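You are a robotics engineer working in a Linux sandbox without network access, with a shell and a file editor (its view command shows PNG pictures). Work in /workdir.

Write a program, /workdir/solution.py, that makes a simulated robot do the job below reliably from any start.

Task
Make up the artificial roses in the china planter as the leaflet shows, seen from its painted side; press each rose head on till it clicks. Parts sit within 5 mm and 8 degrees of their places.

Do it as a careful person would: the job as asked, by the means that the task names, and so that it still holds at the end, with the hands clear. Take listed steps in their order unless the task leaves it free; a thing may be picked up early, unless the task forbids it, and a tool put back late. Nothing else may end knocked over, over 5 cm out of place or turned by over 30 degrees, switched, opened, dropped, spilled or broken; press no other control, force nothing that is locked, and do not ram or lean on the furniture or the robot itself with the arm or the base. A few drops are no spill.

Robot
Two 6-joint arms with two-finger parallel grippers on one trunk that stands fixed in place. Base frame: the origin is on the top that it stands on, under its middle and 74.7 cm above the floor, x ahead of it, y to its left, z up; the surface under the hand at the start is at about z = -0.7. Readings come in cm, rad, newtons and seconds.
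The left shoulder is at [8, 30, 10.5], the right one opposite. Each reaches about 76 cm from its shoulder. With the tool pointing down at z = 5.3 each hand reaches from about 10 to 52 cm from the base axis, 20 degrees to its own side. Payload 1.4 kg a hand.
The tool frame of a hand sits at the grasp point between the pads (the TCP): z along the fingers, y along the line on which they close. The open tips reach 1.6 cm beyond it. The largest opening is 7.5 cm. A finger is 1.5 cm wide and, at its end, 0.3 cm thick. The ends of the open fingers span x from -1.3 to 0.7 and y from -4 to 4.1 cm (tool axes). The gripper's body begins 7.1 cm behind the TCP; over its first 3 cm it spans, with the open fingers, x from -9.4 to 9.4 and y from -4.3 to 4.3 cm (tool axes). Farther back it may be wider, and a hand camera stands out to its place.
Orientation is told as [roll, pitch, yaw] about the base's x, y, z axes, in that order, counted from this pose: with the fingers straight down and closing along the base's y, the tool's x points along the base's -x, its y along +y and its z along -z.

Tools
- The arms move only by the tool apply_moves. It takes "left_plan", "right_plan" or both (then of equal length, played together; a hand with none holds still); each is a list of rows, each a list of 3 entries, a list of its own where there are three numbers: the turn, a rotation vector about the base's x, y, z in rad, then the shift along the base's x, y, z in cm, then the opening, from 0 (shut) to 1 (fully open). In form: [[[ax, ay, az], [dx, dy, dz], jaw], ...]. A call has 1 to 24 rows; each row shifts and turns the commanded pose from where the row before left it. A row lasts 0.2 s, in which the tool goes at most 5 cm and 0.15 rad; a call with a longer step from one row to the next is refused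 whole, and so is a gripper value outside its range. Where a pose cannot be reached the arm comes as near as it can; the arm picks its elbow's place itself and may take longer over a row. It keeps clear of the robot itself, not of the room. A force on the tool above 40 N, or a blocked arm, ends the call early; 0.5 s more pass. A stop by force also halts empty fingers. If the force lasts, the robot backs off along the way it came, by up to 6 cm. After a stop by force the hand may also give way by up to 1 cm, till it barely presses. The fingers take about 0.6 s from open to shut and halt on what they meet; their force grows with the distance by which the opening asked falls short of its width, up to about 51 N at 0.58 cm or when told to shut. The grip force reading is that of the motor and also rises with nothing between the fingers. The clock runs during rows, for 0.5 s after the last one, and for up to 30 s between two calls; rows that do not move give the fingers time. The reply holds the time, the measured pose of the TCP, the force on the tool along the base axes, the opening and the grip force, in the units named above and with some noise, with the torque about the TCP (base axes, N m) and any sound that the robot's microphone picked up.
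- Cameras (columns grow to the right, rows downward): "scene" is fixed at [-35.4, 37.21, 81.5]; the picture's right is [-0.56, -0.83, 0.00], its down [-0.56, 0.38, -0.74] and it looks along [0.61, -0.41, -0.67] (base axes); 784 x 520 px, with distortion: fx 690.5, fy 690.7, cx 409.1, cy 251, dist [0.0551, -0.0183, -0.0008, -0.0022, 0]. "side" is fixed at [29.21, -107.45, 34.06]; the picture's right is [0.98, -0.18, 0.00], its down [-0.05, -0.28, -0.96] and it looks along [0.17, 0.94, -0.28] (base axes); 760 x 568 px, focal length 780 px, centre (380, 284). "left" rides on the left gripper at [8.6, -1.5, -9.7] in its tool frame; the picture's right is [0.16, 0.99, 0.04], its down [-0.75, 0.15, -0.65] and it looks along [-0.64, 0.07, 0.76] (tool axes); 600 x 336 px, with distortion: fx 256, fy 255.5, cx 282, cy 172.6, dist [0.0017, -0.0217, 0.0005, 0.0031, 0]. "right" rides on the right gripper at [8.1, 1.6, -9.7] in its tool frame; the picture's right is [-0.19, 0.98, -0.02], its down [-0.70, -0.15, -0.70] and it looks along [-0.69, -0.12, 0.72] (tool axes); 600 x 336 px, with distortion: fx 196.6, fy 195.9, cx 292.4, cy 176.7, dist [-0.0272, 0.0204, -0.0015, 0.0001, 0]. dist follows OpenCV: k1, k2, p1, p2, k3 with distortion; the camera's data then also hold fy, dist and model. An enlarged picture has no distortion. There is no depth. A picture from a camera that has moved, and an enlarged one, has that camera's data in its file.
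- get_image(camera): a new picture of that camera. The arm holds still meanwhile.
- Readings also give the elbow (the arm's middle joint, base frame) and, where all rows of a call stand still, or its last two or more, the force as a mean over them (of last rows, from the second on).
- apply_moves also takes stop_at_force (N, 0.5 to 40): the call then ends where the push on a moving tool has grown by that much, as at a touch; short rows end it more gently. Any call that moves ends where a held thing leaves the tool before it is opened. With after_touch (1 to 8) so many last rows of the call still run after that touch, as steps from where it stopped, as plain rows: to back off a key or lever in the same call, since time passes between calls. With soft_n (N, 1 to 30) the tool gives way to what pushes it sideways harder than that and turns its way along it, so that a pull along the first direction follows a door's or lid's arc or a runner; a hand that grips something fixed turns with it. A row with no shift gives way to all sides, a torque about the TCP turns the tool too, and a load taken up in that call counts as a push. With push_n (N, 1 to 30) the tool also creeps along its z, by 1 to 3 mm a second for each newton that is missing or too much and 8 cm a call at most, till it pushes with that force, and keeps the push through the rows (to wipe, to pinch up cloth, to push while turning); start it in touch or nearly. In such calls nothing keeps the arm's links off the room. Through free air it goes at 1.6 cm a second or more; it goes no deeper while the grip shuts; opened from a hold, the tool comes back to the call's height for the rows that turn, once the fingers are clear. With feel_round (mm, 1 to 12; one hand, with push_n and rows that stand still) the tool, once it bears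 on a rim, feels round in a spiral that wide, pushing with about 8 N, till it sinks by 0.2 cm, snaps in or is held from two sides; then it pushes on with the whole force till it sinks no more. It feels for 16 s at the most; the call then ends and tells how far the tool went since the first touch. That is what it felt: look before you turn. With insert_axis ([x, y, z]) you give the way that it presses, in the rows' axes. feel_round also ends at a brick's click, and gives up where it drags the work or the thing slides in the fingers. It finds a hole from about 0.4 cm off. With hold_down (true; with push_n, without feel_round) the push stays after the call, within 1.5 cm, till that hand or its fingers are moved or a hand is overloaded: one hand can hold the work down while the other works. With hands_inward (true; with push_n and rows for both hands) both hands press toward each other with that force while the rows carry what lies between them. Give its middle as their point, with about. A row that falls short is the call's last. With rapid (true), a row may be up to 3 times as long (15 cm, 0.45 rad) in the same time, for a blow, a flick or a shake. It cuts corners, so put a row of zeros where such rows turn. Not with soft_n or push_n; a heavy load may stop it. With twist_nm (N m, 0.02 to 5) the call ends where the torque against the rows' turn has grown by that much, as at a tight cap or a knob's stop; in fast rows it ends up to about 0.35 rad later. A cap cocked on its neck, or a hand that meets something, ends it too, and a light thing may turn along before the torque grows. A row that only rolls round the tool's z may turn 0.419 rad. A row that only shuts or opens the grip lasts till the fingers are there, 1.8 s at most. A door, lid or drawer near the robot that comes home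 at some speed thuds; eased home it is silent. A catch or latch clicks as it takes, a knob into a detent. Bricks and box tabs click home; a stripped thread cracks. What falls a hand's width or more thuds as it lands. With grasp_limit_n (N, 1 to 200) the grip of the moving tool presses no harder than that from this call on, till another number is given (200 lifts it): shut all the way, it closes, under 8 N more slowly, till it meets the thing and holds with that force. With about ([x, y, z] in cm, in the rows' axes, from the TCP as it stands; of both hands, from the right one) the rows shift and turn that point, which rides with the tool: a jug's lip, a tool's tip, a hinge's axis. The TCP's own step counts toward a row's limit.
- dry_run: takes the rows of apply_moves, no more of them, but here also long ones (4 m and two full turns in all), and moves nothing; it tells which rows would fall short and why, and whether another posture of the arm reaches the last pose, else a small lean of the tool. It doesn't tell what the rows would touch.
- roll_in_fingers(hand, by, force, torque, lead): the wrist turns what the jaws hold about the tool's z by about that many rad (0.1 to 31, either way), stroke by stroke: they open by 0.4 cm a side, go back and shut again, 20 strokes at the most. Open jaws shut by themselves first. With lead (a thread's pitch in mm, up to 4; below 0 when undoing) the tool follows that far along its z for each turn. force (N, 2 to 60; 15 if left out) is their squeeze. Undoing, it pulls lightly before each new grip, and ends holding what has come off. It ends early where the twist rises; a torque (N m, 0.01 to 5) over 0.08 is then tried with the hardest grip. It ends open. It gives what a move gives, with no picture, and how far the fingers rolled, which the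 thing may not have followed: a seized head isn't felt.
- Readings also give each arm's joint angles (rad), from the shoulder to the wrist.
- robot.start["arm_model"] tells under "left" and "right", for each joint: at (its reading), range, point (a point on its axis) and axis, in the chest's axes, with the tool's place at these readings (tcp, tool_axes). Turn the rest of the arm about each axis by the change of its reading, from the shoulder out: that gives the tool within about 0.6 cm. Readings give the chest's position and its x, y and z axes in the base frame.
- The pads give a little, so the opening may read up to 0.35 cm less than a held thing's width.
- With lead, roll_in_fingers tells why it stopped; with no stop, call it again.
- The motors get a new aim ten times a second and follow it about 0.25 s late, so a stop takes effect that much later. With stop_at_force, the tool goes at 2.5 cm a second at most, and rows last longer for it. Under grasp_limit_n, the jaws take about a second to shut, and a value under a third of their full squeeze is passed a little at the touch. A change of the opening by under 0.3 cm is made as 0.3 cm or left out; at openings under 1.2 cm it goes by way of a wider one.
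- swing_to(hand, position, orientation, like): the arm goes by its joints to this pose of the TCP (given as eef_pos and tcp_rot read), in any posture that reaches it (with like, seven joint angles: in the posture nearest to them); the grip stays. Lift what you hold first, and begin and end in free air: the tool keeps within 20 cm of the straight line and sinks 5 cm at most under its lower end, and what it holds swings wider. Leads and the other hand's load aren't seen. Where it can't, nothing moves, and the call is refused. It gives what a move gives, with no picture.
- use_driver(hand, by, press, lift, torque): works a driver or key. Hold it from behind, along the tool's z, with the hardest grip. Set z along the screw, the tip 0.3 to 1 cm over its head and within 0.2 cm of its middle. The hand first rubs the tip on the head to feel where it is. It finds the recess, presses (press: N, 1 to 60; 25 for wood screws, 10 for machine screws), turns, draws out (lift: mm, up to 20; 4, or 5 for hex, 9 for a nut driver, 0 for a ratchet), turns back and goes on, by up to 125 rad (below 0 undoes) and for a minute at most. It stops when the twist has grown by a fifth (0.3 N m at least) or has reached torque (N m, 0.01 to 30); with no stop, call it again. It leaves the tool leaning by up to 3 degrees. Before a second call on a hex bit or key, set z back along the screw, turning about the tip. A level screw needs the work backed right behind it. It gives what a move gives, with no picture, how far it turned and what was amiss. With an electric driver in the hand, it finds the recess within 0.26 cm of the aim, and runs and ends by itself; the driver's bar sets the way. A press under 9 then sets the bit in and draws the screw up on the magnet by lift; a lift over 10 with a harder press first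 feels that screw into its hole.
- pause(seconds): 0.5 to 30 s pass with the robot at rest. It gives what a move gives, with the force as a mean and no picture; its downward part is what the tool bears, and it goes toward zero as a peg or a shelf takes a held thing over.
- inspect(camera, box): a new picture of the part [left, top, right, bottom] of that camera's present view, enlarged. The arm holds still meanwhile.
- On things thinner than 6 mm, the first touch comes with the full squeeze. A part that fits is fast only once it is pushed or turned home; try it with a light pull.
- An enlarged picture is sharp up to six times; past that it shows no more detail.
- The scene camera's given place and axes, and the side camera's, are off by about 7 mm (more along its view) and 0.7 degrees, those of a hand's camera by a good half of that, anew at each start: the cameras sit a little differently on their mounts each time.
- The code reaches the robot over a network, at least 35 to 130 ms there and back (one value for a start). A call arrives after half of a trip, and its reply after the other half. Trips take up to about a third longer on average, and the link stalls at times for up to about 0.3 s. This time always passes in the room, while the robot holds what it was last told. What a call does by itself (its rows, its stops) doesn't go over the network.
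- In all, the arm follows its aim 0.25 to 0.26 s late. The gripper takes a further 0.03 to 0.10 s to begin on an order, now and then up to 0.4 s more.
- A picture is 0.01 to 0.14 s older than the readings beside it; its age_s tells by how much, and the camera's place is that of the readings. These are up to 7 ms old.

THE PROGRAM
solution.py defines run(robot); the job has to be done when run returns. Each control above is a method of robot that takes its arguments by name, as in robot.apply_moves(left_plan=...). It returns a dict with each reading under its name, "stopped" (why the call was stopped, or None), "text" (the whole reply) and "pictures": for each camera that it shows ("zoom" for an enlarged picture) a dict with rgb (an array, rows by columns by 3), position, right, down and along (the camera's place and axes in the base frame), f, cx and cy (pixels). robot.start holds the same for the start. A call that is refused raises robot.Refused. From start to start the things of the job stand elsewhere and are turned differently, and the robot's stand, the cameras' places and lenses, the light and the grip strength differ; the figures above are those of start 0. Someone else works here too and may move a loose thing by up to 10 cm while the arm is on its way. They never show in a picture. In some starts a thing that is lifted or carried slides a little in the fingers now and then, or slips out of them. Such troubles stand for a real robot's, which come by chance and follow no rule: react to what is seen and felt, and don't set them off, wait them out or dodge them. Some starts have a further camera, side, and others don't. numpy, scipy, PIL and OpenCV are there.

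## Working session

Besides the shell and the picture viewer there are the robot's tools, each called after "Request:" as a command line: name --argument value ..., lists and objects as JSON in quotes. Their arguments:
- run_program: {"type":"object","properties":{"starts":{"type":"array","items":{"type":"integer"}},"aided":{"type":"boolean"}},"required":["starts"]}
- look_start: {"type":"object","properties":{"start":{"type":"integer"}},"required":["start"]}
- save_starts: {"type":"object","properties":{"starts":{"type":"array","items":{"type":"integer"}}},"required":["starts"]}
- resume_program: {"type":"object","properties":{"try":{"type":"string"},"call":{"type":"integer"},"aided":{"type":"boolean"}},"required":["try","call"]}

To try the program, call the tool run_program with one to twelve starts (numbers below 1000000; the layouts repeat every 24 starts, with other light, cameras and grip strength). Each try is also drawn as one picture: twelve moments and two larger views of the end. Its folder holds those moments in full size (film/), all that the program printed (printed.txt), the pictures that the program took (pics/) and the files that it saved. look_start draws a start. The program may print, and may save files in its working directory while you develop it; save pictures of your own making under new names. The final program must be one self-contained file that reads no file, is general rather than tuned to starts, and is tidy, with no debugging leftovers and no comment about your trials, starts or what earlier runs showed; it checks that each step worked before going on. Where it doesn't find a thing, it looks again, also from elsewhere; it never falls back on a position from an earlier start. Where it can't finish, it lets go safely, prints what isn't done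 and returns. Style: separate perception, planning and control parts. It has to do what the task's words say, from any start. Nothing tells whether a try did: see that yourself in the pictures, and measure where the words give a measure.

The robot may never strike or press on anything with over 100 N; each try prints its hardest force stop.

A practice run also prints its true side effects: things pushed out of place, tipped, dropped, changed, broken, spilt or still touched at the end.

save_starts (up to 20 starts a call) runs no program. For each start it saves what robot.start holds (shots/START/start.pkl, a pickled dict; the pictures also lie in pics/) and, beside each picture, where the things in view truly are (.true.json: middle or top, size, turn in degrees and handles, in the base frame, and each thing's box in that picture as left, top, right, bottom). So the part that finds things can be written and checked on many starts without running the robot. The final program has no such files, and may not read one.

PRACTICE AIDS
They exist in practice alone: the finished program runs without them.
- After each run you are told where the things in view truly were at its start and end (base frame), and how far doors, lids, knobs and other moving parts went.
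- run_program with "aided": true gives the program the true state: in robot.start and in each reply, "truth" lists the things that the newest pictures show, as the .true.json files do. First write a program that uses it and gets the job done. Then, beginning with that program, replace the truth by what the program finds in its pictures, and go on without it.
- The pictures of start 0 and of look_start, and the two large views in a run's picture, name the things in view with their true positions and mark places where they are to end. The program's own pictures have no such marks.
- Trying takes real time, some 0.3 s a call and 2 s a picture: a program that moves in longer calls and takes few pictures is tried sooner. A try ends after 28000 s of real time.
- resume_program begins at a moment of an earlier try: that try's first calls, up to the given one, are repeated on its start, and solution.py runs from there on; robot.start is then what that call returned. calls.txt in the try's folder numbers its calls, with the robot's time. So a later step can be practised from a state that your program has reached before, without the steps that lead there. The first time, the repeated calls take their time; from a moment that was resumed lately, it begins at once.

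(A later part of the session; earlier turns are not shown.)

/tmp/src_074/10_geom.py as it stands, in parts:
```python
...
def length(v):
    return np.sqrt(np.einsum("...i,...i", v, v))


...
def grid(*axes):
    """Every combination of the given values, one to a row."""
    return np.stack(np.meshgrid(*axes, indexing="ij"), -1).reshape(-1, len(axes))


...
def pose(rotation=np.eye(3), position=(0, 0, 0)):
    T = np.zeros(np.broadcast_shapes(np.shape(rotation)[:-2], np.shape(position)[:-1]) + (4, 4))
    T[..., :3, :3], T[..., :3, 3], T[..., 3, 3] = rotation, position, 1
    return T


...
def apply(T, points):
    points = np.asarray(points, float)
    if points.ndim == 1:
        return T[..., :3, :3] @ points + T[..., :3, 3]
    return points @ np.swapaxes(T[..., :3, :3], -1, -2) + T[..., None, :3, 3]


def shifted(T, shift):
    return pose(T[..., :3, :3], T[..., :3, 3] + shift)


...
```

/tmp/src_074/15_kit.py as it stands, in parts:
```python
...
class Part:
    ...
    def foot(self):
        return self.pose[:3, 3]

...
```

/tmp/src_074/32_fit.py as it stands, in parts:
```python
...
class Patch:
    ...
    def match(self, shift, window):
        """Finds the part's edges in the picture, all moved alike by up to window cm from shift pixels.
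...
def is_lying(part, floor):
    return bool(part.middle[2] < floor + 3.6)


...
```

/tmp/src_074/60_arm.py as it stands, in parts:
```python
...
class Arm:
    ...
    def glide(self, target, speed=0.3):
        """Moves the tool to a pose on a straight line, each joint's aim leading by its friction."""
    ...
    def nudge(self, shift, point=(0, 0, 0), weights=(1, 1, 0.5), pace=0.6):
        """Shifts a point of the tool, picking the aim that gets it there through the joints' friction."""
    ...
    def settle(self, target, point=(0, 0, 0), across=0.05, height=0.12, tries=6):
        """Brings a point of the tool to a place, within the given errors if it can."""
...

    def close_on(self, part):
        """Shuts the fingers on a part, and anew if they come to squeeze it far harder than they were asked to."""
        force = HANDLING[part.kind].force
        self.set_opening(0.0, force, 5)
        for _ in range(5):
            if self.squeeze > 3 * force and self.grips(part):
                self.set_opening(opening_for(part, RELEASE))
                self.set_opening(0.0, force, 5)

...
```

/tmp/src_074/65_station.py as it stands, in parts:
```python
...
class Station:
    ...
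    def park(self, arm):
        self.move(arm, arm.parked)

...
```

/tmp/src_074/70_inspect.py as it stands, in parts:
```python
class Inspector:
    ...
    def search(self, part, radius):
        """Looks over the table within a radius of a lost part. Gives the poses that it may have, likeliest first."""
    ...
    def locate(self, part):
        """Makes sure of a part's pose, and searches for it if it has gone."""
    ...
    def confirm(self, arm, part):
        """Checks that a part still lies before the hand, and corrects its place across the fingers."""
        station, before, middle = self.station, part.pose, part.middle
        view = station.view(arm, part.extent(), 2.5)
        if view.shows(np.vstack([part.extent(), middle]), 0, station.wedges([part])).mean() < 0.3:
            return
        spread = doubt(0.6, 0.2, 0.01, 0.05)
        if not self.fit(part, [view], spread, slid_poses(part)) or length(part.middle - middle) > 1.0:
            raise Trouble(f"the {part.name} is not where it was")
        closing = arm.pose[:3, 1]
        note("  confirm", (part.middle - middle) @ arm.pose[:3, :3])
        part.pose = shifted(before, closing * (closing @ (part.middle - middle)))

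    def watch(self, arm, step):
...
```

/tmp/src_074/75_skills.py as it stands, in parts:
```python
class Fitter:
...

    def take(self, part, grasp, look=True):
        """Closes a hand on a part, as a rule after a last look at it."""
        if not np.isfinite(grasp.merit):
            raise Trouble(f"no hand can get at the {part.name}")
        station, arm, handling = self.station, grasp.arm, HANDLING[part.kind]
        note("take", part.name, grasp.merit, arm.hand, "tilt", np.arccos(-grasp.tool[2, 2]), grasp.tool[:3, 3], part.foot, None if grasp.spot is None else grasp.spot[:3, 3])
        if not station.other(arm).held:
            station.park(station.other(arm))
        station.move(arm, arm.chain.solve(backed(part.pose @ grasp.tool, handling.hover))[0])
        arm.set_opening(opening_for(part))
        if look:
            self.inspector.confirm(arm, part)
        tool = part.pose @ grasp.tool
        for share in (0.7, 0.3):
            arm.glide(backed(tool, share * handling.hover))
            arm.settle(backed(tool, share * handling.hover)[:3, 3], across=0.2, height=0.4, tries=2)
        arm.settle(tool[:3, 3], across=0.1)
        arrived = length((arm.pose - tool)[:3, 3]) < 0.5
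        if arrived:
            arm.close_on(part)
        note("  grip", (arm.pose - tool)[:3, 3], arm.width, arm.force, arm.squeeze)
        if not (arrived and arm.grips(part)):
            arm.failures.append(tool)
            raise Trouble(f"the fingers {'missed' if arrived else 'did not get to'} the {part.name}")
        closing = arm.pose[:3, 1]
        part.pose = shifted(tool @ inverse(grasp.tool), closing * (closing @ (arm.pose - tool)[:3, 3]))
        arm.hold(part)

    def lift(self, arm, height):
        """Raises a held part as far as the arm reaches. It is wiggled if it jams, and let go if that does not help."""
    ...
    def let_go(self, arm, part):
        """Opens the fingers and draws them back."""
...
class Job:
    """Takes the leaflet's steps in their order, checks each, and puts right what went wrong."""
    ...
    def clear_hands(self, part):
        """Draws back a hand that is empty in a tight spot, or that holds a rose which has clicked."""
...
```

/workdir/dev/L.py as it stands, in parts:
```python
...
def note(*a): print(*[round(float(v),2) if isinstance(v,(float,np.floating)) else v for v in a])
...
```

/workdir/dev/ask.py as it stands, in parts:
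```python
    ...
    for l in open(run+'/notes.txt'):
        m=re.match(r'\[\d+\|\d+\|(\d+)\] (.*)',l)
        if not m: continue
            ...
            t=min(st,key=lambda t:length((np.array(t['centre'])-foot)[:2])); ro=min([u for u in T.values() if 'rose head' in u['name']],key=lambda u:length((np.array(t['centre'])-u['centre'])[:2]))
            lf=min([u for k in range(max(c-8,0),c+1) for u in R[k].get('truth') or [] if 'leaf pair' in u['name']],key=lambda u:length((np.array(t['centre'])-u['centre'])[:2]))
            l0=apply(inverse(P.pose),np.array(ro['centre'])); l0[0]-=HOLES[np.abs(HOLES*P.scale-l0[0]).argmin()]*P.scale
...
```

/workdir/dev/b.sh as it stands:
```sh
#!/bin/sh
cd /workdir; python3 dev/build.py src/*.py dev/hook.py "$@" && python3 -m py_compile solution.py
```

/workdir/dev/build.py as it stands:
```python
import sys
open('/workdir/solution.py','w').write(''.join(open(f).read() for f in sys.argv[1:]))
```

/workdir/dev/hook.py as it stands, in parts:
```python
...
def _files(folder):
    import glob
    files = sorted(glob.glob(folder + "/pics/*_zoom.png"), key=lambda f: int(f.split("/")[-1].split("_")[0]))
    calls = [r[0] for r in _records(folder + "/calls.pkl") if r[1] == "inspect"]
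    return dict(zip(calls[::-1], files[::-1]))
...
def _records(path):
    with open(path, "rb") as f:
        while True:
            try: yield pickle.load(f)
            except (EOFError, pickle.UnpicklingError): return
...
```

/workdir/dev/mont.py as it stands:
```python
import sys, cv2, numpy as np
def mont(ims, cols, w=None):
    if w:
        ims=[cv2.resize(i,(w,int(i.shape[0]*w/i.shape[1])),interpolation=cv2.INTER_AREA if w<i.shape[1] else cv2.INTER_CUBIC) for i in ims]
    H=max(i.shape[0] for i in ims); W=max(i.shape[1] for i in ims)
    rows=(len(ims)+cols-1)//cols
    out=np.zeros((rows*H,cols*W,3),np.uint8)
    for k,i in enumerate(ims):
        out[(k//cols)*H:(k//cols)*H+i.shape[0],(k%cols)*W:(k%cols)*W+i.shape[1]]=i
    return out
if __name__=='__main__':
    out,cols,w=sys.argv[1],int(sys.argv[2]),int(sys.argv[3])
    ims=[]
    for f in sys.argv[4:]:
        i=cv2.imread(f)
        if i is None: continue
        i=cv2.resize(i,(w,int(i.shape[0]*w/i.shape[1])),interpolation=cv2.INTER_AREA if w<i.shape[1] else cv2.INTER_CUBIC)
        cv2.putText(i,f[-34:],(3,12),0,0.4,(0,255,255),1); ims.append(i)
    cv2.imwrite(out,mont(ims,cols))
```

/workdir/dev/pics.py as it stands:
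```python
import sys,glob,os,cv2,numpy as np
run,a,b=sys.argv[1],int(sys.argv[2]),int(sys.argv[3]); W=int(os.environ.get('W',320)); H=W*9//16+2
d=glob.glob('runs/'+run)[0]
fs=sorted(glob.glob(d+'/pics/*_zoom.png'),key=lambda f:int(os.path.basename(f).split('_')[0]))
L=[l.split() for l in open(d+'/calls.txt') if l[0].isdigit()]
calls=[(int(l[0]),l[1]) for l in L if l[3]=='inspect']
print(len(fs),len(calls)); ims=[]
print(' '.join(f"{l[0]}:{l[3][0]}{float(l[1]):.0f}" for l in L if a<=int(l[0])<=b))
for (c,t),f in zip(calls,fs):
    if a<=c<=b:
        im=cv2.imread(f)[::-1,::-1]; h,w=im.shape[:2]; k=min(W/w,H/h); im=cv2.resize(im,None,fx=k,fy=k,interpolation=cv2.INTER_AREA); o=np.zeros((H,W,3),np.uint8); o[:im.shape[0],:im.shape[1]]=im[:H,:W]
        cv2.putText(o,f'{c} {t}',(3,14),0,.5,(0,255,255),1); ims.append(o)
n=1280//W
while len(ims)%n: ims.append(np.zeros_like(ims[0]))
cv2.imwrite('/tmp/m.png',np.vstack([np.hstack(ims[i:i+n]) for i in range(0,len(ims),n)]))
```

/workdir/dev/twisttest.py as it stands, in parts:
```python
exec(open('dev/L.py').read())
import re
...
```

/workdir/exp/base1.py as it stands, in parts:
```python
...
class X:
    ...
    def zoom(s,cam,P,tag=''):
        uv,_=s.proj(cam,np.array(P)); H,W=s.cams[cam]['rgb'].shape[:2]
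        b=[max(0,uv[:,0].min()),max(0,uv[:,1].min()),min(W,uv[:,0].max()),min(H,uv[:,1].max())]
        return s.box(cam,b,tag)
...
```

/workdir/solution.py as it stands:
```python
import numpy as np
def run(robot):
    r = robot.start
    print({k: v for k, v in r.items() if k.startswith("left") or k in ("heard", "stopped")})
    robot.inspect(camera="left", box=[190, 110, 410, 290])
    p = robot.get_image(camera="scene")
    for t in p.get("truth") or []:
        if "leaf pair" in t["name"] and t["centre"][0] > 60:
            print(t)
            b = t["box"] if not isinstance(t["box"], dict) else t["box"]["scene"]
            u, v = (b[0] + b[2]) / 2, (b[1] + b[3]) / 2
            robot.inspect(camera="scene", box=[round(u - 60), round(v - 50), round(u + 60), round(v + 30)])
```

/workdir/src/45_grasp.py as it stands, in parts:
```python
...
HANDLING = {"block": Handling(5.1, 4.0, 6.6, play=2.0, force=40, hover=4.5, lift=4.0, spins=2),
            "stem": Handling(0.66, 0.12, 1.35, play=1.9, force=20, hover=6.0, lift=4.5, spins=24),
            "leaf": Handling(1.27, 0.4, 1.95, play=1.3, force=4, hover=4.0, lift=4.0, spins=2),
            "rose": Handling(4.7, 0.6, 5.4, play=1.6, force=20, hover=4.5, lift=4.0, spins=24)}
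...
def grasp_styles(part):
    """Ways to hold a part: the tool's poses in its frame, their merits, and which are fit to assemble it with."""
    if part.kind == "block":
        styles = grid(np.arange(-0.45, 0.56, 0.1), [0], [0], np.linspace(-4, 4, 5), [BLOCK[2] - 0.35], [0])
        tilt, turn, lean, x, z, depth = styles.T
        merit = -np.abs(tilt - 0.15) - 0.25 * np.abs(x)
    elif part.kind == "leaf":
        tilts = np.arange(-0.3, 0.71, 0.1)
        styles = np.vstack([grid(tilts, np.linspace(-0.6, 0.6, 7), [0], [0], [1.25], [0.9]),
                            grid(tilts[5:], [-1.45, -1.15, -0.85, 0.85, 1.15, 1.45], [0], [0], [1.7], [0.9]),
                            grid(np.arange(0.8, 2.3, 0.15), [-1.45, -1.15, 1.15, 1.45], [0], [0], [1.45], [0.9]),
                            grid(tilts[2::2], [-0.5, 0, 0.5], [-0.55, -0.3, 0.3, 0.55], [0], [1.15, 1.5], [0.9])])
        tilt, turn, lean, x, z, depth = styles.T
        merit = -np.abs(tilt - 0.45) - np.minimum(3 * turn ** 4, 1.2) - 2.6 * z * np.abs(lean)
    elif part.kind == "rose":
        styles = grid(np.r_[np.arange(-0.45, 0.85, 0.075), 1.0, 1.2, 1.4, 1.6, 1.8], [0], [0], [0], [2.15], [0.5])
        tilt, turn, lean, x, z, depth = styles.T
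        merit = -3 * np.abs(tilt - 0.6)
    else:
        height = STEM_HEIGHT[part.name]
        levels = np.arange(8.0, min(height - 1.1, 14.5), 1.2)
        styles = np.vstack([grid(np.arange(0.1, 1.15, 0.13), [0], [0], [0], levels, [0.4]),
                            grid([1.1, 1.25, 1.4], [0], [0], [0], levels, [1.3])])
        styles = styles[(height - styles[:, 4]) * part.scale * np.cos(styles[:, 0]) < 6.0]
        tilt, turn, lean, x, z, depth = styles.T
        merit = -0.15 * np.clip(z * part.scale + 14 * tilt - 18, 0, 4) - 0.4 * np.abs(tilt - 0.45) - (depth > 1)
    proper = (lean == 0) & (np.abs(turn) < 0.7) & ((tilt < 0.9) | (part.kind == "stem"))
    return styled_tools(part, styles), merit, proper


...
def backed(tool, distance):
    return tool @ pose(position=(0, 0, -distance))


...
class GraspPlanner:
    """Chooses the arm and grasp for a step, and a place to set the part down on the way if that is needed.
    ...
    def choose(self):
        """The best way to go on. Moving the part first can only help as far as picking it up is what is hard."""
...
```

```bash
cd /workdir; cp /tmp/solution_074.py solution.py; ls runs/075_start296/pics runs/076_start296/pics | tail -20; W=420 python3 dev/pics.py 074_start296 240 270; cp /tmp/m.png /tmp/m1.png; python3 - <<'EOF'
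import cv2,glob,numpy as np
ims=[cv2.resize(cv2.imread(sorted(glob.glob(f'runs/{r}_start296/pics/*zoom.png'))[-1])[::-1,::-1],(630,515)) for r in ('075','076')]
cv2.imwrite('/tmp/m.png',np.vstack([np.hstack(ims),cv2.imread('/tmp/m1.png')]))
EOF
```

```text
runs/075_start296/pics:
605_zoom.json
605_zoom.png
606_scene.json
606_scene.png

runs/076_start296/pics:
624_zoom.json
624_zoom.png
625_scene.json
625_scene.png
214 214
240:i396 241:i396 242:a401 243:a407 244:a408 245:a409 246:i409 247:a411 248:a412 249:a413 250:a415 251:a416 252:a417 253:a418 254:a418 255:a419 256:a420 257:a420 258:s421 259:a423 260:a424 261:a426 262:s427 263:a431 264:i432 265:a437 266:a438 267:i438 268:a444 269:a446 270:i446
```

View /tmp/m.png

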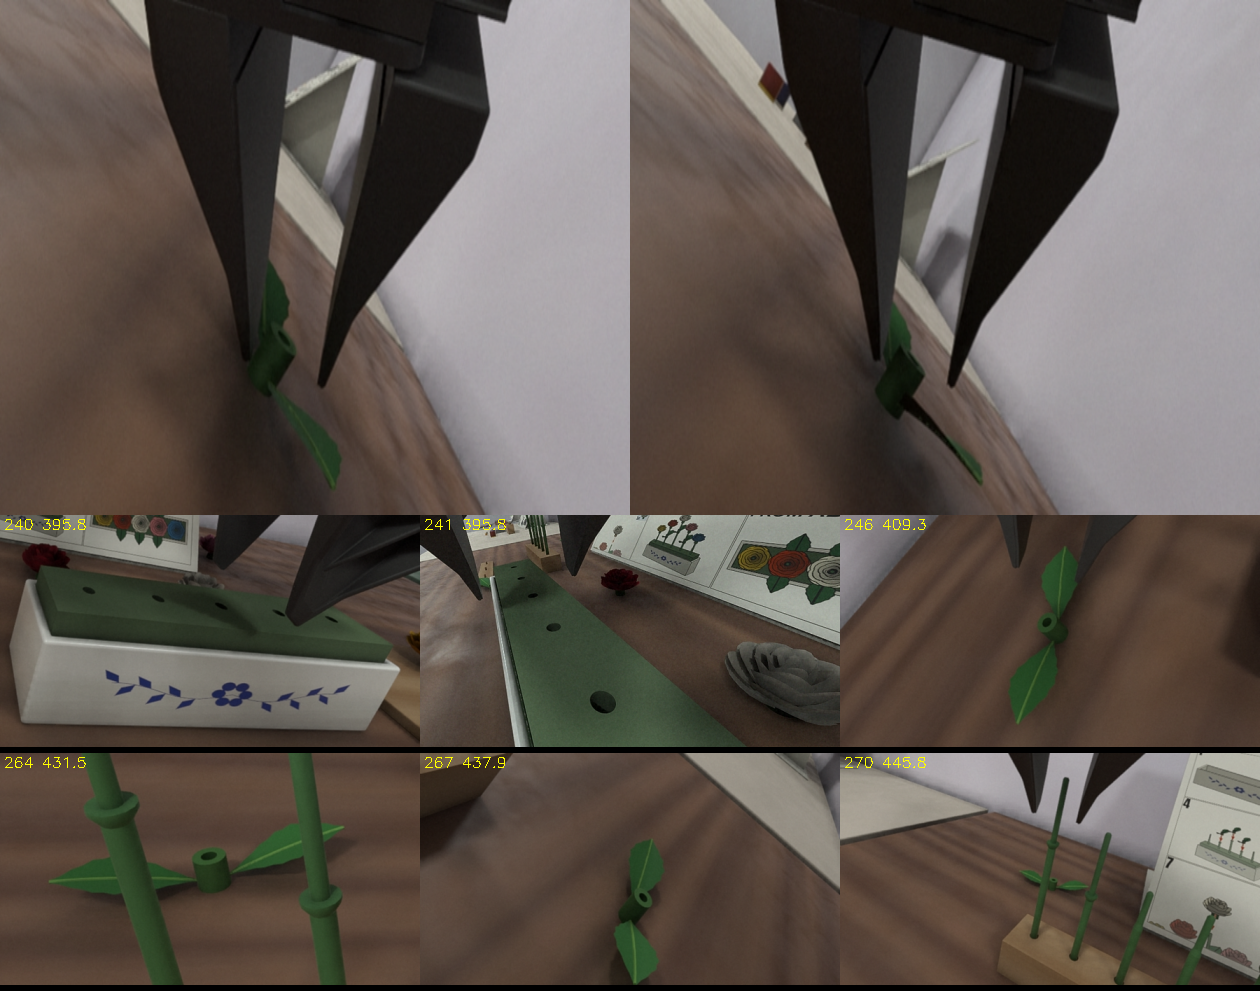

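```bash
cd /workdir; python3 - <<'EOF'
import glob,re,collections,numpy as np
np.set_printoptions(precision=2,suppress=True,linewidth=200)
C=collections.defaultdict(list); rows=[]
for f in sorted(glob.glob('runs/0[4-7]*/notes.txt')):
    if int(f[5:8])<42: continue
    kind=None
    for l in open(f):
        m=re.search(r'\] take (.*?) (\S+) (\w+) tilt (\S+) \[(.*?)\] \[(.*?)\]',l)
        if m: kind=m[1].split()[-1]; tk=m; conf=grip=None; continue
        m=re.search(r'confirm \[(.*?)\]',l)
        if m and kind: conf=np.array(m[1].split(),float); C[kind].append(conf)
        m=re.search(r'  grip \[(.*?)\] (\S+) \[(.*?)\]',l)
        if m: grip=(np.array(m[1].split(),float),m[2],m[3])
        if kind and re.search('TROUBLE the (hand|fingers) (did not get|missed)',l): print(f[5:17],kind,tk[2],'tilt',tk[4],'conf',conf,'grip',grip and (grip[0],grip[1],re.sub(' +',' ',grip[2])),'MISS' if 'missed' in l else 'SHORT')
for k,v in C.items():
    v=np.array(v); print(k,len(v),'median',np.median(v,0),'sd',v.std(0),'2%',np.percentile(v,2,0),'98%',np.percentile(v,98,0))
EOF
```

```text
042_start152 leaf -4.46 tilt 0.74 conf [-0.06  0.19  0.02] grip None SHORT
042_start165 leaf -48.4 tilt 1.06 conf [-0.05 -0.13  0.15] grip None SHORT
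042_start165 leaf -45.52 tilt 1.06 conf [ 0.02 -0.09  0.06] grip None SHORT
043_start178 leaf -1.45 tilt 0.7 conf [-0.2   0.01  0.23] grip None SHORT
043_start178 leaf -1.36 tilt 0.6 conf [-0.15  0.03  0.17] grip None SHORT
054_start191 leaf -3.72 tilt 0.51 conf [-0.07  0.08  0.16] grip (array([-0.09,  0.23,  0.24]), '0.0', ' 0.1 0. -0.1') MISS
055_start200 leaf -5.51 tilt 0.74 conf [-0.23  0.25 -0.25] grip None SHORT
055_start200 leaf -17.54 tilt 0.89 conf [ 0.53 -0.34  0.69] grip (array([ 0.06, -0.  ,  0.06]), '0.06', '-2.5 0.1 -0.1') MISS
055_start200 leaf -1.33 tilt 0.5 conf [-0.09 -0.02  0.08] grip None SHORT
055_start200 leaf -1.34 tilt 0.5 conf [-0.01 -0.01  0.09] grip None SHORT
055_start200 leaf -1.27 tilt 0.5 conf [-0.04  0.05  0.06] grip None SHORT
055_start200 leaf -1.3 tilt 0.5 conf [-0.04  0.02  0.11] grip None SHORT
055_start200 leaf -1.35 tilt 0.5 conf [-0.01  0.05  0.02] grip None SHORT
055_start201 rose -1.17 tilt 0.6 conf [ 0.59  0.13 -0.08] grip (array([-0.02, -0.04, -0.07]), '0.0', '-0.9 0. 0.2') MISS
055_start202 leaf -1.42 tilt 0.6 conf [-0.12  0.1   0.21] grip None SHORT
055_start203 rose -5.04 tilt 3.14 conf [-0.51  0.71  0.18] grip (array([-0.1 , -0.02,  0.  ]), '0.0', ' 0.2 -0.1 0.5') MISS
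059_start238 rose -0.99 tilt 0.6 conf [ 0.13 -0.06 -0.05] grip (array([-0.61,  0.12,  0.04]), '6.4', '-6.5 2.9 5.9') SHORT
060_start248 leaf -7.05 tilt 0.56 conf [ 0.25 -0.13  0.3 ] grip (array([ 0.32, -0.02,  0.52]), '2.5', '-4.2 1.8 2.1') SHORT
060_start248 leaf -3.05 tilt 0.7 conf [ 0.06 -0.03  0.06] grip (array([ 0.05, -0.04, -0.16]), '0.0', '-0.4 -0.8 1.1') MISS
060_start248 rose -3.72 tilt 0.53 conf [-0.03  0.02  0.08] grip (array([-0.35, -0.21,  0.5 ]), '5.95', ' -8.9 -11.4 20.5') SHORT
063_start258 rose -1.39 tilt 0.68 conf [-0.08 -0.13 -0.03] grip (array([ 0.23, -0.25,  0.09]), '0.0', '-0.2 -0.4 -0.1') MISS
block 115 median [ 0.04 -0.02 -0.03] sd [0.08 0.07 0.1 ] 2% [-0.12 -0.18 -0.27] 98% [0.24 0.11 0.16]
stem 481 median [-0.01  0.01  0.01] sd [0.14 0.11 0.2 ] 2% [-0.33 -0.2  -0.48] 98% [0.29 0.25 0.38]
leaf 400 median [-0.09  0.01  0.14] sd [0.12 0.11 0.11] 2% [-0.33 -0.24 -0.06] 98% [0.17 0.21 0.39]
rose 602 median [ 0.06  0.   -0.1 ] sd [0.19 0.15 0.2 ] 2% [-0.31 -0.32 -0.52] 98% [0.55 0.37 0.3 ]
```

```bash
cd /workdir; grep -n "def is_lying" -A4 src/*.py; grep -n "def locate" -A16 src/70_inspect.py; python3 - <<'EOF'
def sub(path, old, new):
    s = open(path).read(); assert s.count(old) == 1, (path, old); open(path, 'w').write(s.replace(old, new))
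sub('src/45_grasp.py', '''                            grid(np.arange(0.8, 2.3, 0.15), [-1.45, -1.15, 1.15, 1.45], [0], [0], [1.45], [0.9]),
''', '')
sub('src/70_inspect.py', '''        """Checks that a part still lies before the hand, and corrects its place across the fingers."""''',
 '''        """Checks that a part still lies before the hand, and corrects its place, chiefly across the fingers."""''')
sub('src/70_inspect.py', '''        closing = arm.pose[:3, 1]
        note("  confirm", (part.middle - middle) @ arm.pose[:3, :3])
        part.pose = shifted(before, closing * (closing @ (part.middle - middle)))
''', '''        axes, unsure = arm.pose[:3, :3], np.array([1, 0, 1]) * (0.25 if part.kind == "leaf" else 1.0)
        shift = (part.middle - middle) @ axes
        note("  confirm", shift)
        part.pose = shifted(before, axes @ (shift - np.clip(shift, -unsure, unsure)))
''')
sub('src/75_skills.py', '''        tool = part.pose @ grasp.tool
        for share in (0.7, 0.3):
            arm.glide(backed(tool, share * handling.hover))
            arm.settle(backed(tool, share * handling.hover)[:3, 3], across=0.2, height=0.4, tries=2)
        arm.settle(tool[:3, 3], across=0.1)
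        arrived = length((arm.pose - tool)[:3, 3]) < 0.5
''', '''        tool = part.pose @ grasp.tool
        arrived = self.reach_for(arm, part, tool)
''')
sub('src/75_skills.py', '''    def take(self, part, grasp, look=True):
''', '''    def reach_for(self, arm, part, tool):
        """Brings the open fingers round a part, and tells whether they got there.

        On a slant they only reach round a leaf's short hub if the lower one goes right down to the table.
        """
        for distance in np.array([0.7, 0.3]) * HANDLING[part.kind].hover:
            arm.glide(backed(tool, distance))
            arm.settle(backed(tool, distance)[:3, 3], across=0.2, height=0.4, tries=2)
        slanted = part.kind == "leaf" and is_lying(part, self.station.floor) and abs(tool[2, 1]) > 0.2
        if slanted:
            arm.settle(backed(tool, 0.6)[:3, 3], across=0.12, height=0.2, tries=3)
            arm.settle(backed(tool, -0.2)[:3, 3] - 0.15 * UP, across=0.2, tries=2)
        else:
            arm.settle(tool[:3, 3], across=0.1)
        return length((arm.pose - tool)[:3, 3]) < (0.9 if slanted else 0.5)

    def take(self, part, grasp, look=True):
''')
EOF
cat > /tmp/inj.py <<'EOF'

RESUME = ("055_start200", 553, 99)
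def assemble(self):
    st, fit = self.station, self.fitter
    step = max((s for s in self.steps if s.part.kind == "leaf"), key=lambda s: s.part.foot[0]); part = step.part
    home = part.pose.copy()
    for k in range(10):
        try:
            for arm in st.arms: arm.failures = []
            grasp = GraspPlanner(st, step).choose(); arm = grasp.arm
            note("TRIAL", k, part.axis)
            fit.take(part, grasp); down = arm.pose
            fit.lift(arm, 2.0); note("HELD", arm.width)
            down = shifted(down, (home[:3, 3] - apply(down, arm.grip[:3, 3])) * [1, 1, 0] + 0.1 * UP)
            arm.glide(shifted(down, 0.8 * UP)); arm.settle(down[:3, 3], across=0.2, tries=2)
            fit.let_go(arm, part)
        except SETBACKS as t:
            note("TROUBLE", t); self.clear_hands(part)
            if "no hand" in str(t): break
        self.inspector.locate(part); st.park(st.arms[0])
Job.assemble = assemble; Job.review = lambda s: None; Job.finish = lambda s: None
EOF
dev/b.sh /tmp/inj.py
cat > /tmp/tr.py <<'EOF'
exec(open('dev/L.py').read())
import re
for run in sorted(glob.glob('runs/'+sys.argv[1]+'*')):
  R={c:r for c,n,k,r in _records(run+'/calls.pkl')}; out=run
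  for l in open(run+'/notes.txt'):
    m=re.match(r'\[\d+\|\d+\|(\d+)\] (.*)',l)
    if not m: continue
    c=int(m[1]); s=re.sub(r' +',' ',m[2]).strip()
    t=[t for t in R[c].get('truth') or [] if t['name']=='leaf pair' and t['centre'][0]>60]; t=f"(x{t[0]['centre'][0]} t{t[0]['tilt']})" if t else ''
    if s.startswith('TRIAL'): out+='\n'+s[6]+t
    elif s.startswith('take'): out+=' '+' '.join(s.split(']')[0].split()[2:]).replace('left tilt ','')+']'
    elif s.startswith('confirm'): out+=' c'+s[8:]
    elif s.startswith('grip'): out+=' g'+s[5:].split(' [')[0]+t
    elif re.search('TROUBLE|HELD|Trace',s): out+=' '+s[:40]
  print(out)
EOF
```

```text
src/32_fit.py:257:def is_lying(part, floor):
src/32_fit.py-258-    return bool(part.middle[2] < floor + 3.6)
src/32_fit.py-259-
src/32_fit.py-260-
src/32_fit.py-261-def toppled(block):
121:    def locate(self, part):
122-        """Makes sure of a part's pose, and searches for it if it has gone."""
123-        for radius, count in ((0, 1), (18, 1), (200, 2), (200, 3)):
124-            for guess in self.search(part, radius)[:count] if radius else [part.pose]:
125-                part.pose = guess
126-                if self.examine(part):
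127-                    return
128-        raise Trouble(f"the {part.name} was not found")
129-
130-    def retrace(self, step):
131-        """Finds a part that was let go or lost. Over its base it has most likely sunk to its seat, elsewhere fallen."""
132-        part, before = step.part, step.part.pose
133-        height = part.extent()[:, 2].min() - self.station.floor
134-        if step.offset < 3:
135-            part.pose = step.seat
136-            if self.examine(part):
137-                return
```

Request:
resume_program --try "055_start200" --call 553 --aided true

```text
start 200: the program ran to its end; ended at 1375 s after 298 calls; force stops 0; side effects: none; picture: runs/077_start200/film.png
truly, at the start (base frame, cm): china planter middle [29.3, 5.0, 1.8], turned -118.0 degrees; stem block middle [23.8, 22.6, 2.0], turned 59.0 degrees; short flower stem middle [53.3, 29.7, 5.1], turned -121.0 degrees; medium flower stem middle [49.3, 23.1, 6.7], turned -121.0 degrees; leaf pair middle [36.6, 25.2, 0.0], turned 177.0 degrees; long flower stem middle [57.1, 36.5, 8.3], turned -121.0 degrees; leaf pair middle [69.6, 32.9, 0.0], turned 169.0 degrees; medium flower stem middle [55.4, 33.0, 6.7], turned -121.0 degrees; leaf pair middle [27.1, 48.2, 0.0], turned 177.0 degrees; short flower stem middle [51.3, 26.4, 5.1], turned -121.0 degrees; yellow rose head middle [18.7, -21.2, 1.7], turned 91.0 degrees; red rose head middle [44.6, 5.9, 0.7], turned -32.0 degrees; white rose head middle [35.2, -7.5, 0.7], turned 11.0 degrees; pink rose head middle [41.9, -24.5, 0.7], turned 113.0 degrees; blue rose head middle [-0.5, -10.9, 0.7], turned 116.0 degrees; rose planter leaflet middle [59.8, -2.0, 13.1], turned -123.0 degrees
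truly, at the end (base frame, cm): china planter middle [29.3, 5.0, 1.8], turned -118.0 degrees; stem block middle [29.4, 5.1, 2.9], turned 62.0 degrees; short flower stem middle [25.0, -3.0, 5.5], turned -148.0 degrees; medium flower stem middle [31.6, 9.1, 7.1], turned -163.0 degrees; leaf pair middle [27.2, 0.9, 9.8], turned -119.0 degrees; long flower stem middle [29.3, 5.0, 8.6], turned -163.0 degrees; leaf pair middle [69.0, 34.1, 0.1], turned 151.0 degrees; medium flower stem middle [27.2, 0.9, 7.1], turned -149.0 degrees; leaf pair middle [31.5, 9.1, 9.8], turned 64.0 degrees; short flower stem middle [33.8, 13.1, 5.5], turned -148.0 degrees; yellow rose head middle [18.7, -21.2, 1.7], turned 91.0 degrees; red rose head middle [44.6, 5.9, 0.7], turned -32.0 degrees; white rose head middle [35.2, -7.5, 0.7], turned 11.0 degrees; pink rose head middle [41.9, -24.5, 0.7], turned 113.0 degrees; blue rose head middle [-0.5, -10.9, 0.7], turned 116.0 degrees
```

```bash
cd /workdir; python3 /tmp/tr.py 077
```

```text
runs/077_start200
0(x70.3 t0) -17.54 0.89 [-0.38 0.59 1.96] c[ 0.52 -0.35 0.67] g[ 0.58 -0.05 0.08] 0.0(x70.5 t54) TROUBLE the fingers missed the leaf
1(x69.7 t62) -5.38 0.56 [-0.09 -0.47 2.16] c[ 0.11 -0.15 -0.28] g[ 1.09 -0.02 0.41] 0.74(x70.9 t33) HELD 0.74
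2(x68.6 t62) -4.62 0.48 [-0.23 -0.34 2.2] c[ 0.25 -0.37 0.71] g[ 0.67 -0.16 -0.08] 0.74(x69.6 t28) HELD 0.74
3(x68.9 t62) -4.25 0.73 [-0.43 -0.41 2.07] c[ 0.32 -0.2 0.73] g[0.6 0.13 0.27] 0.96(x69.3 t41) HELD 0.96
4(x69.0 t62) -3.89 0.69 [-0.38 -0.43 2.09] c[ 0.24 -0.24 0.86] g[ 0.45 0.04 -0.12] 0.78(x69.3 t48) HELD 0.9
5(x69.6 t62) -3.84 0.69 [-0.38 -0.43 2.09] c[ 0.32 -0.01 0.81] g[ 0.75 -0. -0.1 ] 0.76(x70.2 t48) HELD 0.76
6(x69.3 t62) -24.82 0.73 [-0.43 -0.41 2.07] c[-0.16 0.05 0.21] g[ 0.96 -0.32 0.21] 0.72(x70.2 t33) HELD 0.72
7(x68.6 t62) -4.87 0.48 [-0.23 -0.34 2.2] c[-0.02 -0.08 0.18] g[ 0.81 -0.63 0.19] 0.74(x69.6 t39) HELD 0.74
8(x70.6 t0) -24.1 0.73 [-0.43 0.41 2.07] c[ 0.07 -0.06 0.35] g[0.33 0.08 0.21] 1.06(x71.5 t31) HELD 1.06
9(x70.1 t62) -22.59 0.69 [-0.38 -0.43 2.09] c[0.18 0.02 0.4 ] g[ 0.83 0.05 -0.06] 0.76(x70.8 t50) HELD 0.76
```

```bash
cd /workdir; cat > /tmp/tc.py <<'EOF'
exec(open('dev/L.py').read())
import re
run=glob.glob('runs/'+sys.argv[1]+'*')[0]
R={c:(n,k,r) for c,n,k,r in _records(run+'/calls.pkl')}; N=[re.match(r'\[\d+\|\d+\|(\d+)\] +(.*)',l) for l in open(run+'/notes.txt')]
A=[int(m[1]) for m in N if m and m[2].startswith('confirm')]; B=[int(m[1]) for m in N if m and m[2].startswith('grip')]
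for k in map(int,sys.argv[2:]):
    print('trial',k)
    for c in range(A[k]+1,B[k]+1):
        n,a,r=R[c]; t=[t for t in r.get('truth') or [] if t['name']=='leaf pair' and t['centre'][0]>60]
        print(c,'cmd',np.sum([row[1] for row in a['left_plan']],0),'pos',r['left_eef_pos'],'F',r['left_wrist_force'],'w',r['left_gripper_width'],(t[0]['centre'],t[0]['tilt']) if t else '')
EOF
python3 /tmp/tc.py 077 0 1 8
```

```text
trial 0
6 cmd [ 1.54 -0.26 -1.1 ] pos [67.83, 32.31, 2.25] F [-2.1, -0.3, 0.2] w 2.52 ([70.3, 32.8, 0.0], 0)
7 cmd [ 0.95  0.33 -1.21] pos [69.09, 32.46, 1.42] F [-2.9, -1.1, 0.5] w 2.52 ([70.3, 32.8, 0.0], 0)
8 cmd [-0.13  0.29 -0.66] pos [69.09, 32.64, 1.01] F [0.7, -1.0, 0.6] w 2.52 ([70.3, 32.8, 0.0], 0)
9 cmd [ 0.58 -0.43  0.14] pos [69.52, 32.48, 0.79] F [-3.2, -0.4, -0.3] w 2.52 ([70.3, 32.8, 0.0], 0)
10 cmd [ 0.62  0.66 -0.73] pos [70.31, 32.85, 0.2] F [-4.1, -0.8, 0.5] w 2.52 ([70.3, 32.9, 0.0], 6)
11 cmd [-0.1  -0.44 -0.56] pos [70.32, 32.68, 0.16] F [-0.7, 0.2, 0.5] w 2.52 ([70.3, 32.9, 0.0], 7)
12 cmd [0. 0. 0.] pos [70.34, 32.6, -0.07] F [1.0, 0.1, 0.5] w 0.74 ([70.4, 32.6, 0.2], 29)
13 cmd [0. 0. 0.] pos [70.41, 32.5, -0.01] F [-3.4, -0.9, 5.7] w 2.04 ([70.2, 32.7, 0.1], 37)
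14 cmd [0. 0. 0.] pos [70.52, 32.52, 0.1] F [-0.1, -0.1, 0.3] w 0.74 ([70.4, 32.2, 0.1], 26)
15 cmd [0. 0. 0.] pos [70.52, 32.5, 0.1] F [0.6, 0.6, 0.6] w 2.04 ([70.1, 32.4, 0.1], 44)
16 cmd [0. 0. 0.] pos [70.48, 32.55, 0.08] F [-0.8, -1.2, -0.2] w 0.74 ([70.4, 32.2, 0.1], 28)
17 cmd [0. 0. 0.] pos [70.48, 32.52, 0.08] F [-0.8, 0.1, -0.3] w 2.04 ([69.9, 32.2, 0.0], 62)
18 cmd [0. 0. 0.] pos [70.68, 32.57, 0.37] F [-1.2, -0.2, 0.1] w 0.0 ([70.5, 31.6, 0.1], 54)
trial 1
32 cmd [ 0.84 -0.16 -1.09] pos [67.73, 32.1, 2.95] F [-3.6, 1.0, -0.2] w 2.5 ([69.7, 31.6, 0.1], 62)
33 cmd [-0.33 -0.21 -0.07] pos [67.64, 31.81, 2.33] F [4.3, 0.2, -0.1] w 2.5 ([69.7, 31.6, 0.1], 62)
34 cmd [ 0.72  0.19 -1.53] pos [68.43, 31.89, 1.43] F [-4.1, 0.1, -1.1] w 2.5 ([69.7, 31.6, 0.1], 62)
35 cmd [ 0.38 -0.35 -0.59] pos [68.91, 31.69, 1.0] F [-4.1, -0.1, 0.6] w 2.5 ([69.7, 31.6, 0.1], 62)
36 cmd [ 0.    0.48 -0.46] pos [68.88, 31.84, 0.87] F [-1.4, -0.5, -0.4] w 2.5 ([69.7, 31.6, 0.1], 62)
37 cmd [-0.01 -0.02  0.01] pos [68.88, 31.84, 0.87] F [-0.4, 0.5, 0.3] w 2.5 ([69.7, 31.6, 0.1], 62)
38 cmd [ 0.21 -0.53 -1.09] pos [68.9, 31.69, 0.82] F [-5.4, 0.3, 3.3] w 2.52 ([69.7, 31.6, 0.1], 62)
39 cmd [0.36 0.75 0.03] pos [69.13, 32.03, 0.84] F [-8.9, -1.2, 3.2] w 2.52 ([69.7, 31.6, 0.1], 62)
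40 cmd [0. 0. 0.] pos [69.65, 32.05, 0.51] F [0.0, 0.1, 0.2] w 0.78 ([70.3, 31.6, 0.1], 32)
41 cmd [0. 0. 0.] pos [69.92, 31.91, 0.72] F [-2.2, 0.4, 2.0] w 1.98 ([70.3, 31.6, 0.1], 33)
42 cmd [0. 0. 0.] pos [70.03, 31.96, 0.46] F [1.7, 0.3, 3.5] w 0.76 ([70.7, 31.4, 0.1], 33)
43 cmd [0. 0. 0.] pos [70.29, 31.88, 0.77] F [-0.7, -0.7, 2.8] w 2.06 ([70.7, 31.5, 0.1], 36)
44 cmd [0. 0. 0.] pos [70.18, 32.0, 0.43] F [-1.1, -0.6, 0.9] w 0.76 ([70.8, 31.4, 0.1], 33)
45 cmd [0. 0. 0.] pos [70.55, 31.86, 0.75] F [-2.6, -0.8, 1.6] w 2.04 ([70.9, 31.4, 0.1], 34)
46 cmd [0. 0. 0.] pos [70.08, 31.92, 0.49] F [-3.9, 0.2, 1.3] w 0.72 ([70.7, 31.3, 0.1], 32)
47 cmd [0. 0. 0.] pos [70.5, 31.74, 0.76] F [-0.2, -0.4, 2.6] w 2.02 ([70.8, 31.3, 0.1], 34)
48 cmd [0. 0. 0.] pos [70.16, 31.84, 0.44] F [-3.4, -0.8, 2.6] w 0.76 ([70.8, 31.2, 0.1], 33)
49 cmd [0. 0. 0.] pos [70.6, 31.7, 0.72] F [0.4, -0.6, 4.3] w 2.04 ([70.9, 31.2, 0.1], 34)
50 cmd [0. 0. 0.] pos [70.23, 31.81, 0.46] F [1.5, -0.2, 2.5] w 0.74 ([70.9, 31.2, 0.1], 33)
trial 8
245 cmd [ 0.8   0.35 -1.23] pos [68.34, 32.9, 3.17] F [-3.6, -0.4, -1.2] w 2.5 ([70.6, 33.6, 0.0], 0)
246 cmd [ 0.06 -0.37 -0.1 ] pos [68.46, 32.75, 3.09] F [-3.5, 0.3, -0.7] w 2.5 ([70.6, 33.6, 0.0], 0)
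247 cmd [-0.04 -0.02 -0.79] pos [68.42, 32.64, 2.58] F [1.2, 0.7, 0.5] w 2.5 ([70.6, 33.6, 0.0], 0)
248 cmd [ 0.95  0.79 -0.3 ] pos [69.38, 33.15, 2.02] F [-3.5, -1.2, -0.6] w 2.5 ([70.6, 33.6, 0.0], 0)
249 cmd [ 0.02  0.3  -0.32] pos [69.38, 33.37, 1.8] F [-2.2, -0.4, 1.2] w 2.5 ([70.6, 33.6, 0.0], 0)
250 cmd [ 0.1   0.11 -1.3 ] pos [69.64, 33.66, 0.96] F [0.1, -1.4, 0.1] w 2.5 ([70.6, 33.6, 0.0], 0)
251 cmd [ 0.08 -0.82  0.37] pos [69.65, 33.31, 1.0] F [-1.3, 0.6, 0.7] w 2.5 ([70.6, 33.6, 0.0], 0)
252 cmd [ 0.05 -0.05  0.  ] pos [69.69, 33.14, 0.93] F [-3.8, -0.4, -0.4] w 2.5 ([70.6, 33.6, 0.0], 0)
253 cmd [ 0.52  0.08 -0.73] pos [70.23, 33.21, 1.01] F [-5.9, -0.2, 1.3] w 2.5 ([70.9, 33.5, 0.0], 0)
254 cmd [-0.02  0.91 -0.46] pos [70.23, 33.56, 0.98] F [-4.3, -1.6, 2.9] w 2.5 ([71.0, 33.5, 0.0], 0)
255 cmd [0. 0. 0.] pos [70.52, 33.72, 0.81] F [-4.2, -1.2, 0.1] w 1.06 ([71.5, 33.4, 0.1], 31)
```

```bash
cd /workdir; python3 - <<'EOF'
def sub(path, old, new):
    s = open(path).read(); assert s.count(old) == 1, (path, old); open(path, 'w').write(s.replace(old, new))
sub('src/60_arm.py', '''    def close_on(self, part):''', '''    def close_on(self, part, retries):''')
sub('src/60_arm.py', '''        for _ in range(5):
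            if self.squeeze > 3''', '''        for _ in range(retries):
            if self.squeeze > 3''')
s = open('src/75_skills.py').read()
a, b = s.index('    def reach_for('), s.index('    def take(self')
s = s[:a] + '''    def pinch(self, arm, part, tool):
        """Brings the open fingers round a part and shuts them. Tells whether they got there.

        On a slant they only reach round a leaf's short hub if the lower one goes right down to the table. The leaf
        then tips between them, and would fall over if they opened for a lighter grip.
        """
        for distance in np.array([0.7, 0.3]) * HANDLING[part.kind].hover:
            arm.glide(backed(tool, distance))
            arm.settle(backed(tool, distance)[:3, 3], across=0.2, height=0.4, tries=2)
        slanted = part.kind == "leaf" and is_lying(part, self.station.floor) and abs(tool[2, 1]) > 0.2
        if slanted:
            arm.settle(backed(tool, 0.6)[:3, 3], across=0.12, height=0.2, tries=3)
            arm.nudge((tool - arm.pose)[:3, 3] - 0.2 * UP, weights=(1, 1, 1))
        else:
            arm.settle(tool[:3, 3], across=0.1)
        arrived = length((arm.pose - tool)[:3, 3]) < (0.9 if slanted else 0.5)
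        if arrived:
            arm.close_on(part, retries=0 if slanted else 5)
        return arrived

''' + s[b:]
open('src/75_skills.py', 'w').write(s)
sub('src/75_skills.py', '''        arrived = self.reach_for(arm, part, tool)
        if arrived:
            arm.close_on(part)
''', '''        arrived = self.pinch(arm, part, tool)
''')
sub('/tmp/inj.py', '"055_start200", 553', '"060_start248", 563')
EOF
dev/b.sh /tmp/inj.py
```

```text
(no output)
```

Request:
resume_program --try "060_start248" --call 563 --aided true

```text
start 248: the program ran to its end; ended at 1251 s after 224 calls; force stops 0; side effects: none; picture: runs/078_start248/film.png
truly, at the start (base frame, cm): china planter middle [29.3, 5.0, 1.8], turned -118.0 degrees; stem block middle [23.8, 22.6, 2.0], turned 59.0 degrees; short flower stem middle [53.3, 29.7, 5.1], turned -121.0 degrees; medium flower stem middle [49.3, 23.1, 6.7], turned -121.0 degrees; leaf pair middle [36.6, 25.2, 0.0], turned 177.0 degrees; long flower stem middle [57.1, 36.5, 8.3], turned -121.0 degrees; leaf pair middle [69.6, 32.9, 0.0], turned 169.0 degrees; medium flower stem middle [55.4, 33.0, 6.7], turned -121.0 degrees; leaf pair middle [27.1, 48.2, 0.0], turned 177.0 degrees; short flower stem middle [51.3, 26.4, 5.1], turned -121.0 degrees; yellow rose head middle [18.7, -21.2, 1.7], turned 91.0 degrees; red rose head middle [44.6, 5.9, 0.7], turned -32.0 degrees; white rose head middle [35.2, -7.5, 0.7], turned 11.0 degrees; pink rose head middle [41.9, -24.5, 0.7], turned 113.0 degrees; blue rose head middle [-0.5, -10.9, 0.7], turned 116.0 degrees; rose planter leaflet middle [59.8, -2.0, 13.1], turned -123.0 degrees
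truly, at the end (base frame, cm): china planter middle [29.2, 5.0, 1.8], turned -118.0 degrees; stem block middle [29.2, 5.0, 2.9], turned 61.0 degrees; short flower stem middle [24.7, -3.1, 5.5], turned -147.0 degrees; medium flower stem middle [31.4, 9.0, 7.1], turned -134.0 degrees; leaf pair middle [27.0, 0.9, 9.8], turned -119.0 degrees; long flower stem middle [29.2, 5.0, 8.6], turned -148.0 degrees; leaf pair middle [68.7, 32.2, 0.1], turned -158.0 degrees; medium flower stem middle [27.0, 0.9, 7.1], turned -163.0 degrees; leaf pair middle [31.5, 9.0, 9.8], turned 62.0 degrees; short flower stem middle [33.7, 13.1, 5.5], turned -148.0 degrees; yellow rose head middle [18.7, -21.2, 1.7], turned 91.0 degrees; red rose head middle [44.6, 5.9, 0.7], turned -32.0 degrees; white rose head middle [35.2, -7.5, 0.7], turned 11.0 degrees; pink rose head middle [41.9, -24.5, 0.7], turned 113.0 degrees; blue rose head middle [-0.5, -10.9, 0.7], turned 116.0 degrees
```

```bash
cd /workdir; python3 /tmp/tr.py 078
```

```text
runs/078_start248
0(x70.0 t0) -4.48 0.89 [-0.38 0.59 1.97] c[ 0. -0.06 0.2 ] g[-0.13 0.01 -0.07] 1.07(x70.2 t29) HELD 1.07
1(x69.3 t62) -4.27 0.52 [-0.38 -0.24 2.18] c[-0. -0.06 0.12] g[0.23 0.04 0.32] 0.73(x69.4 t39) HELD 0.73
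2(x68.8 t62) -4.15 0.52 [-0.38 -0.24 2.18] c[ 0.31 -0.22 0.47] g[0.24 0.04 0.15] 0.73(x68.8 t38) HELD 0.73
3(x68.7 t62) -4.29 0.48 [ 0.23 -0.34 2.2] c[0.13 0.04 0.47] g[ 0.31 -0.09 0.41] 0.73(x69.0 t34) HELD 0.91
4(x68.8 t62) -3.16 0.27 [-0.08 -0.22 2.27] c[ 0.17 -0.19 0.91] g[ 0.23 -0.02 0.24] 0.81(x69.0 t49) HELD 0.86
5(x69.0 t62) -5.28 0.6 [ 0.08 -0.5 2.14] c[ 0.17 -0.23 -0.09] g[ 0.17 -0.02 0.23] 1.09(x68.8 t37) HELD 1.09
6(x68.9 t62) -2.9 0.32 [ 0.09 -0.26 2.26] c[-0.3 -0.26 0.74] g[0.28 0.1 0.18] 1.07(x69.1 t46) HELD 1.07
7(x69.4 t62) -4.74 0.51 [ 0.23 -0.38 2.19] c[ 0.08 -0.04 0.53] g[ 0.28 -0.13 0.21] 0.86(x69.6 t48) HELD 0.86
8(x68.8 t62) -5.08 0.6 [ 0.08 -0.5 2.14] c[-0.03 -0.04 0.05] g[ 0.22 -0.12 0.14] 0.94(x68.8 t41) HELD 0.94
9(x68.7 t62) -5.39 0.62 [ 0.27 -0.45 2.14] c[ 0.02 -0.11 -0.1 ] g[ 0.5 -0.19 0.58] 0.96(x69.3 t35) HELD 0.96
```

```bash
cd /workdir; dev/b.sh; grep -c "^RESUME = None" solution.py; grep -c TRIAL solution.py; cat dev/sum.py | head -30
```

```text
1
0
import sys,glob,re,collections
for run in sorted(glob.glob('/workdir/runs/'+sys.argv[1]+'_start*')):
    L=open(run+'/notes.txt').read().split('\n'); c=lambda l:re.match(r'\[\d+\|\d+\|(\d+)',l)[1]
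    T=collections.OrderedDict()
    for l in L:
        m=re.search(r'(TROUBLE |skipped |!! apply_moves )(.*)',l)
        if m and 'None snap' not in l: T.setdefault(m[2].replace('the ','').replace('None ','')[:60],[]).append(c(l))
    miss=collections.Counter(); kind=''
    for l in L:
        m=re.search(r'\] take (?:\w+ )?(stem|leaf|rose|block)',l)
        if m: kind=m[1]; miss['takes']+=1
        if 'MISS' in l: miss[kind]+=1
    print(run.split('_')[-1],dict(miss),L[-2][:40]); [print('    ',k,','.join(v[:6])) for k,v in T.items()]
```

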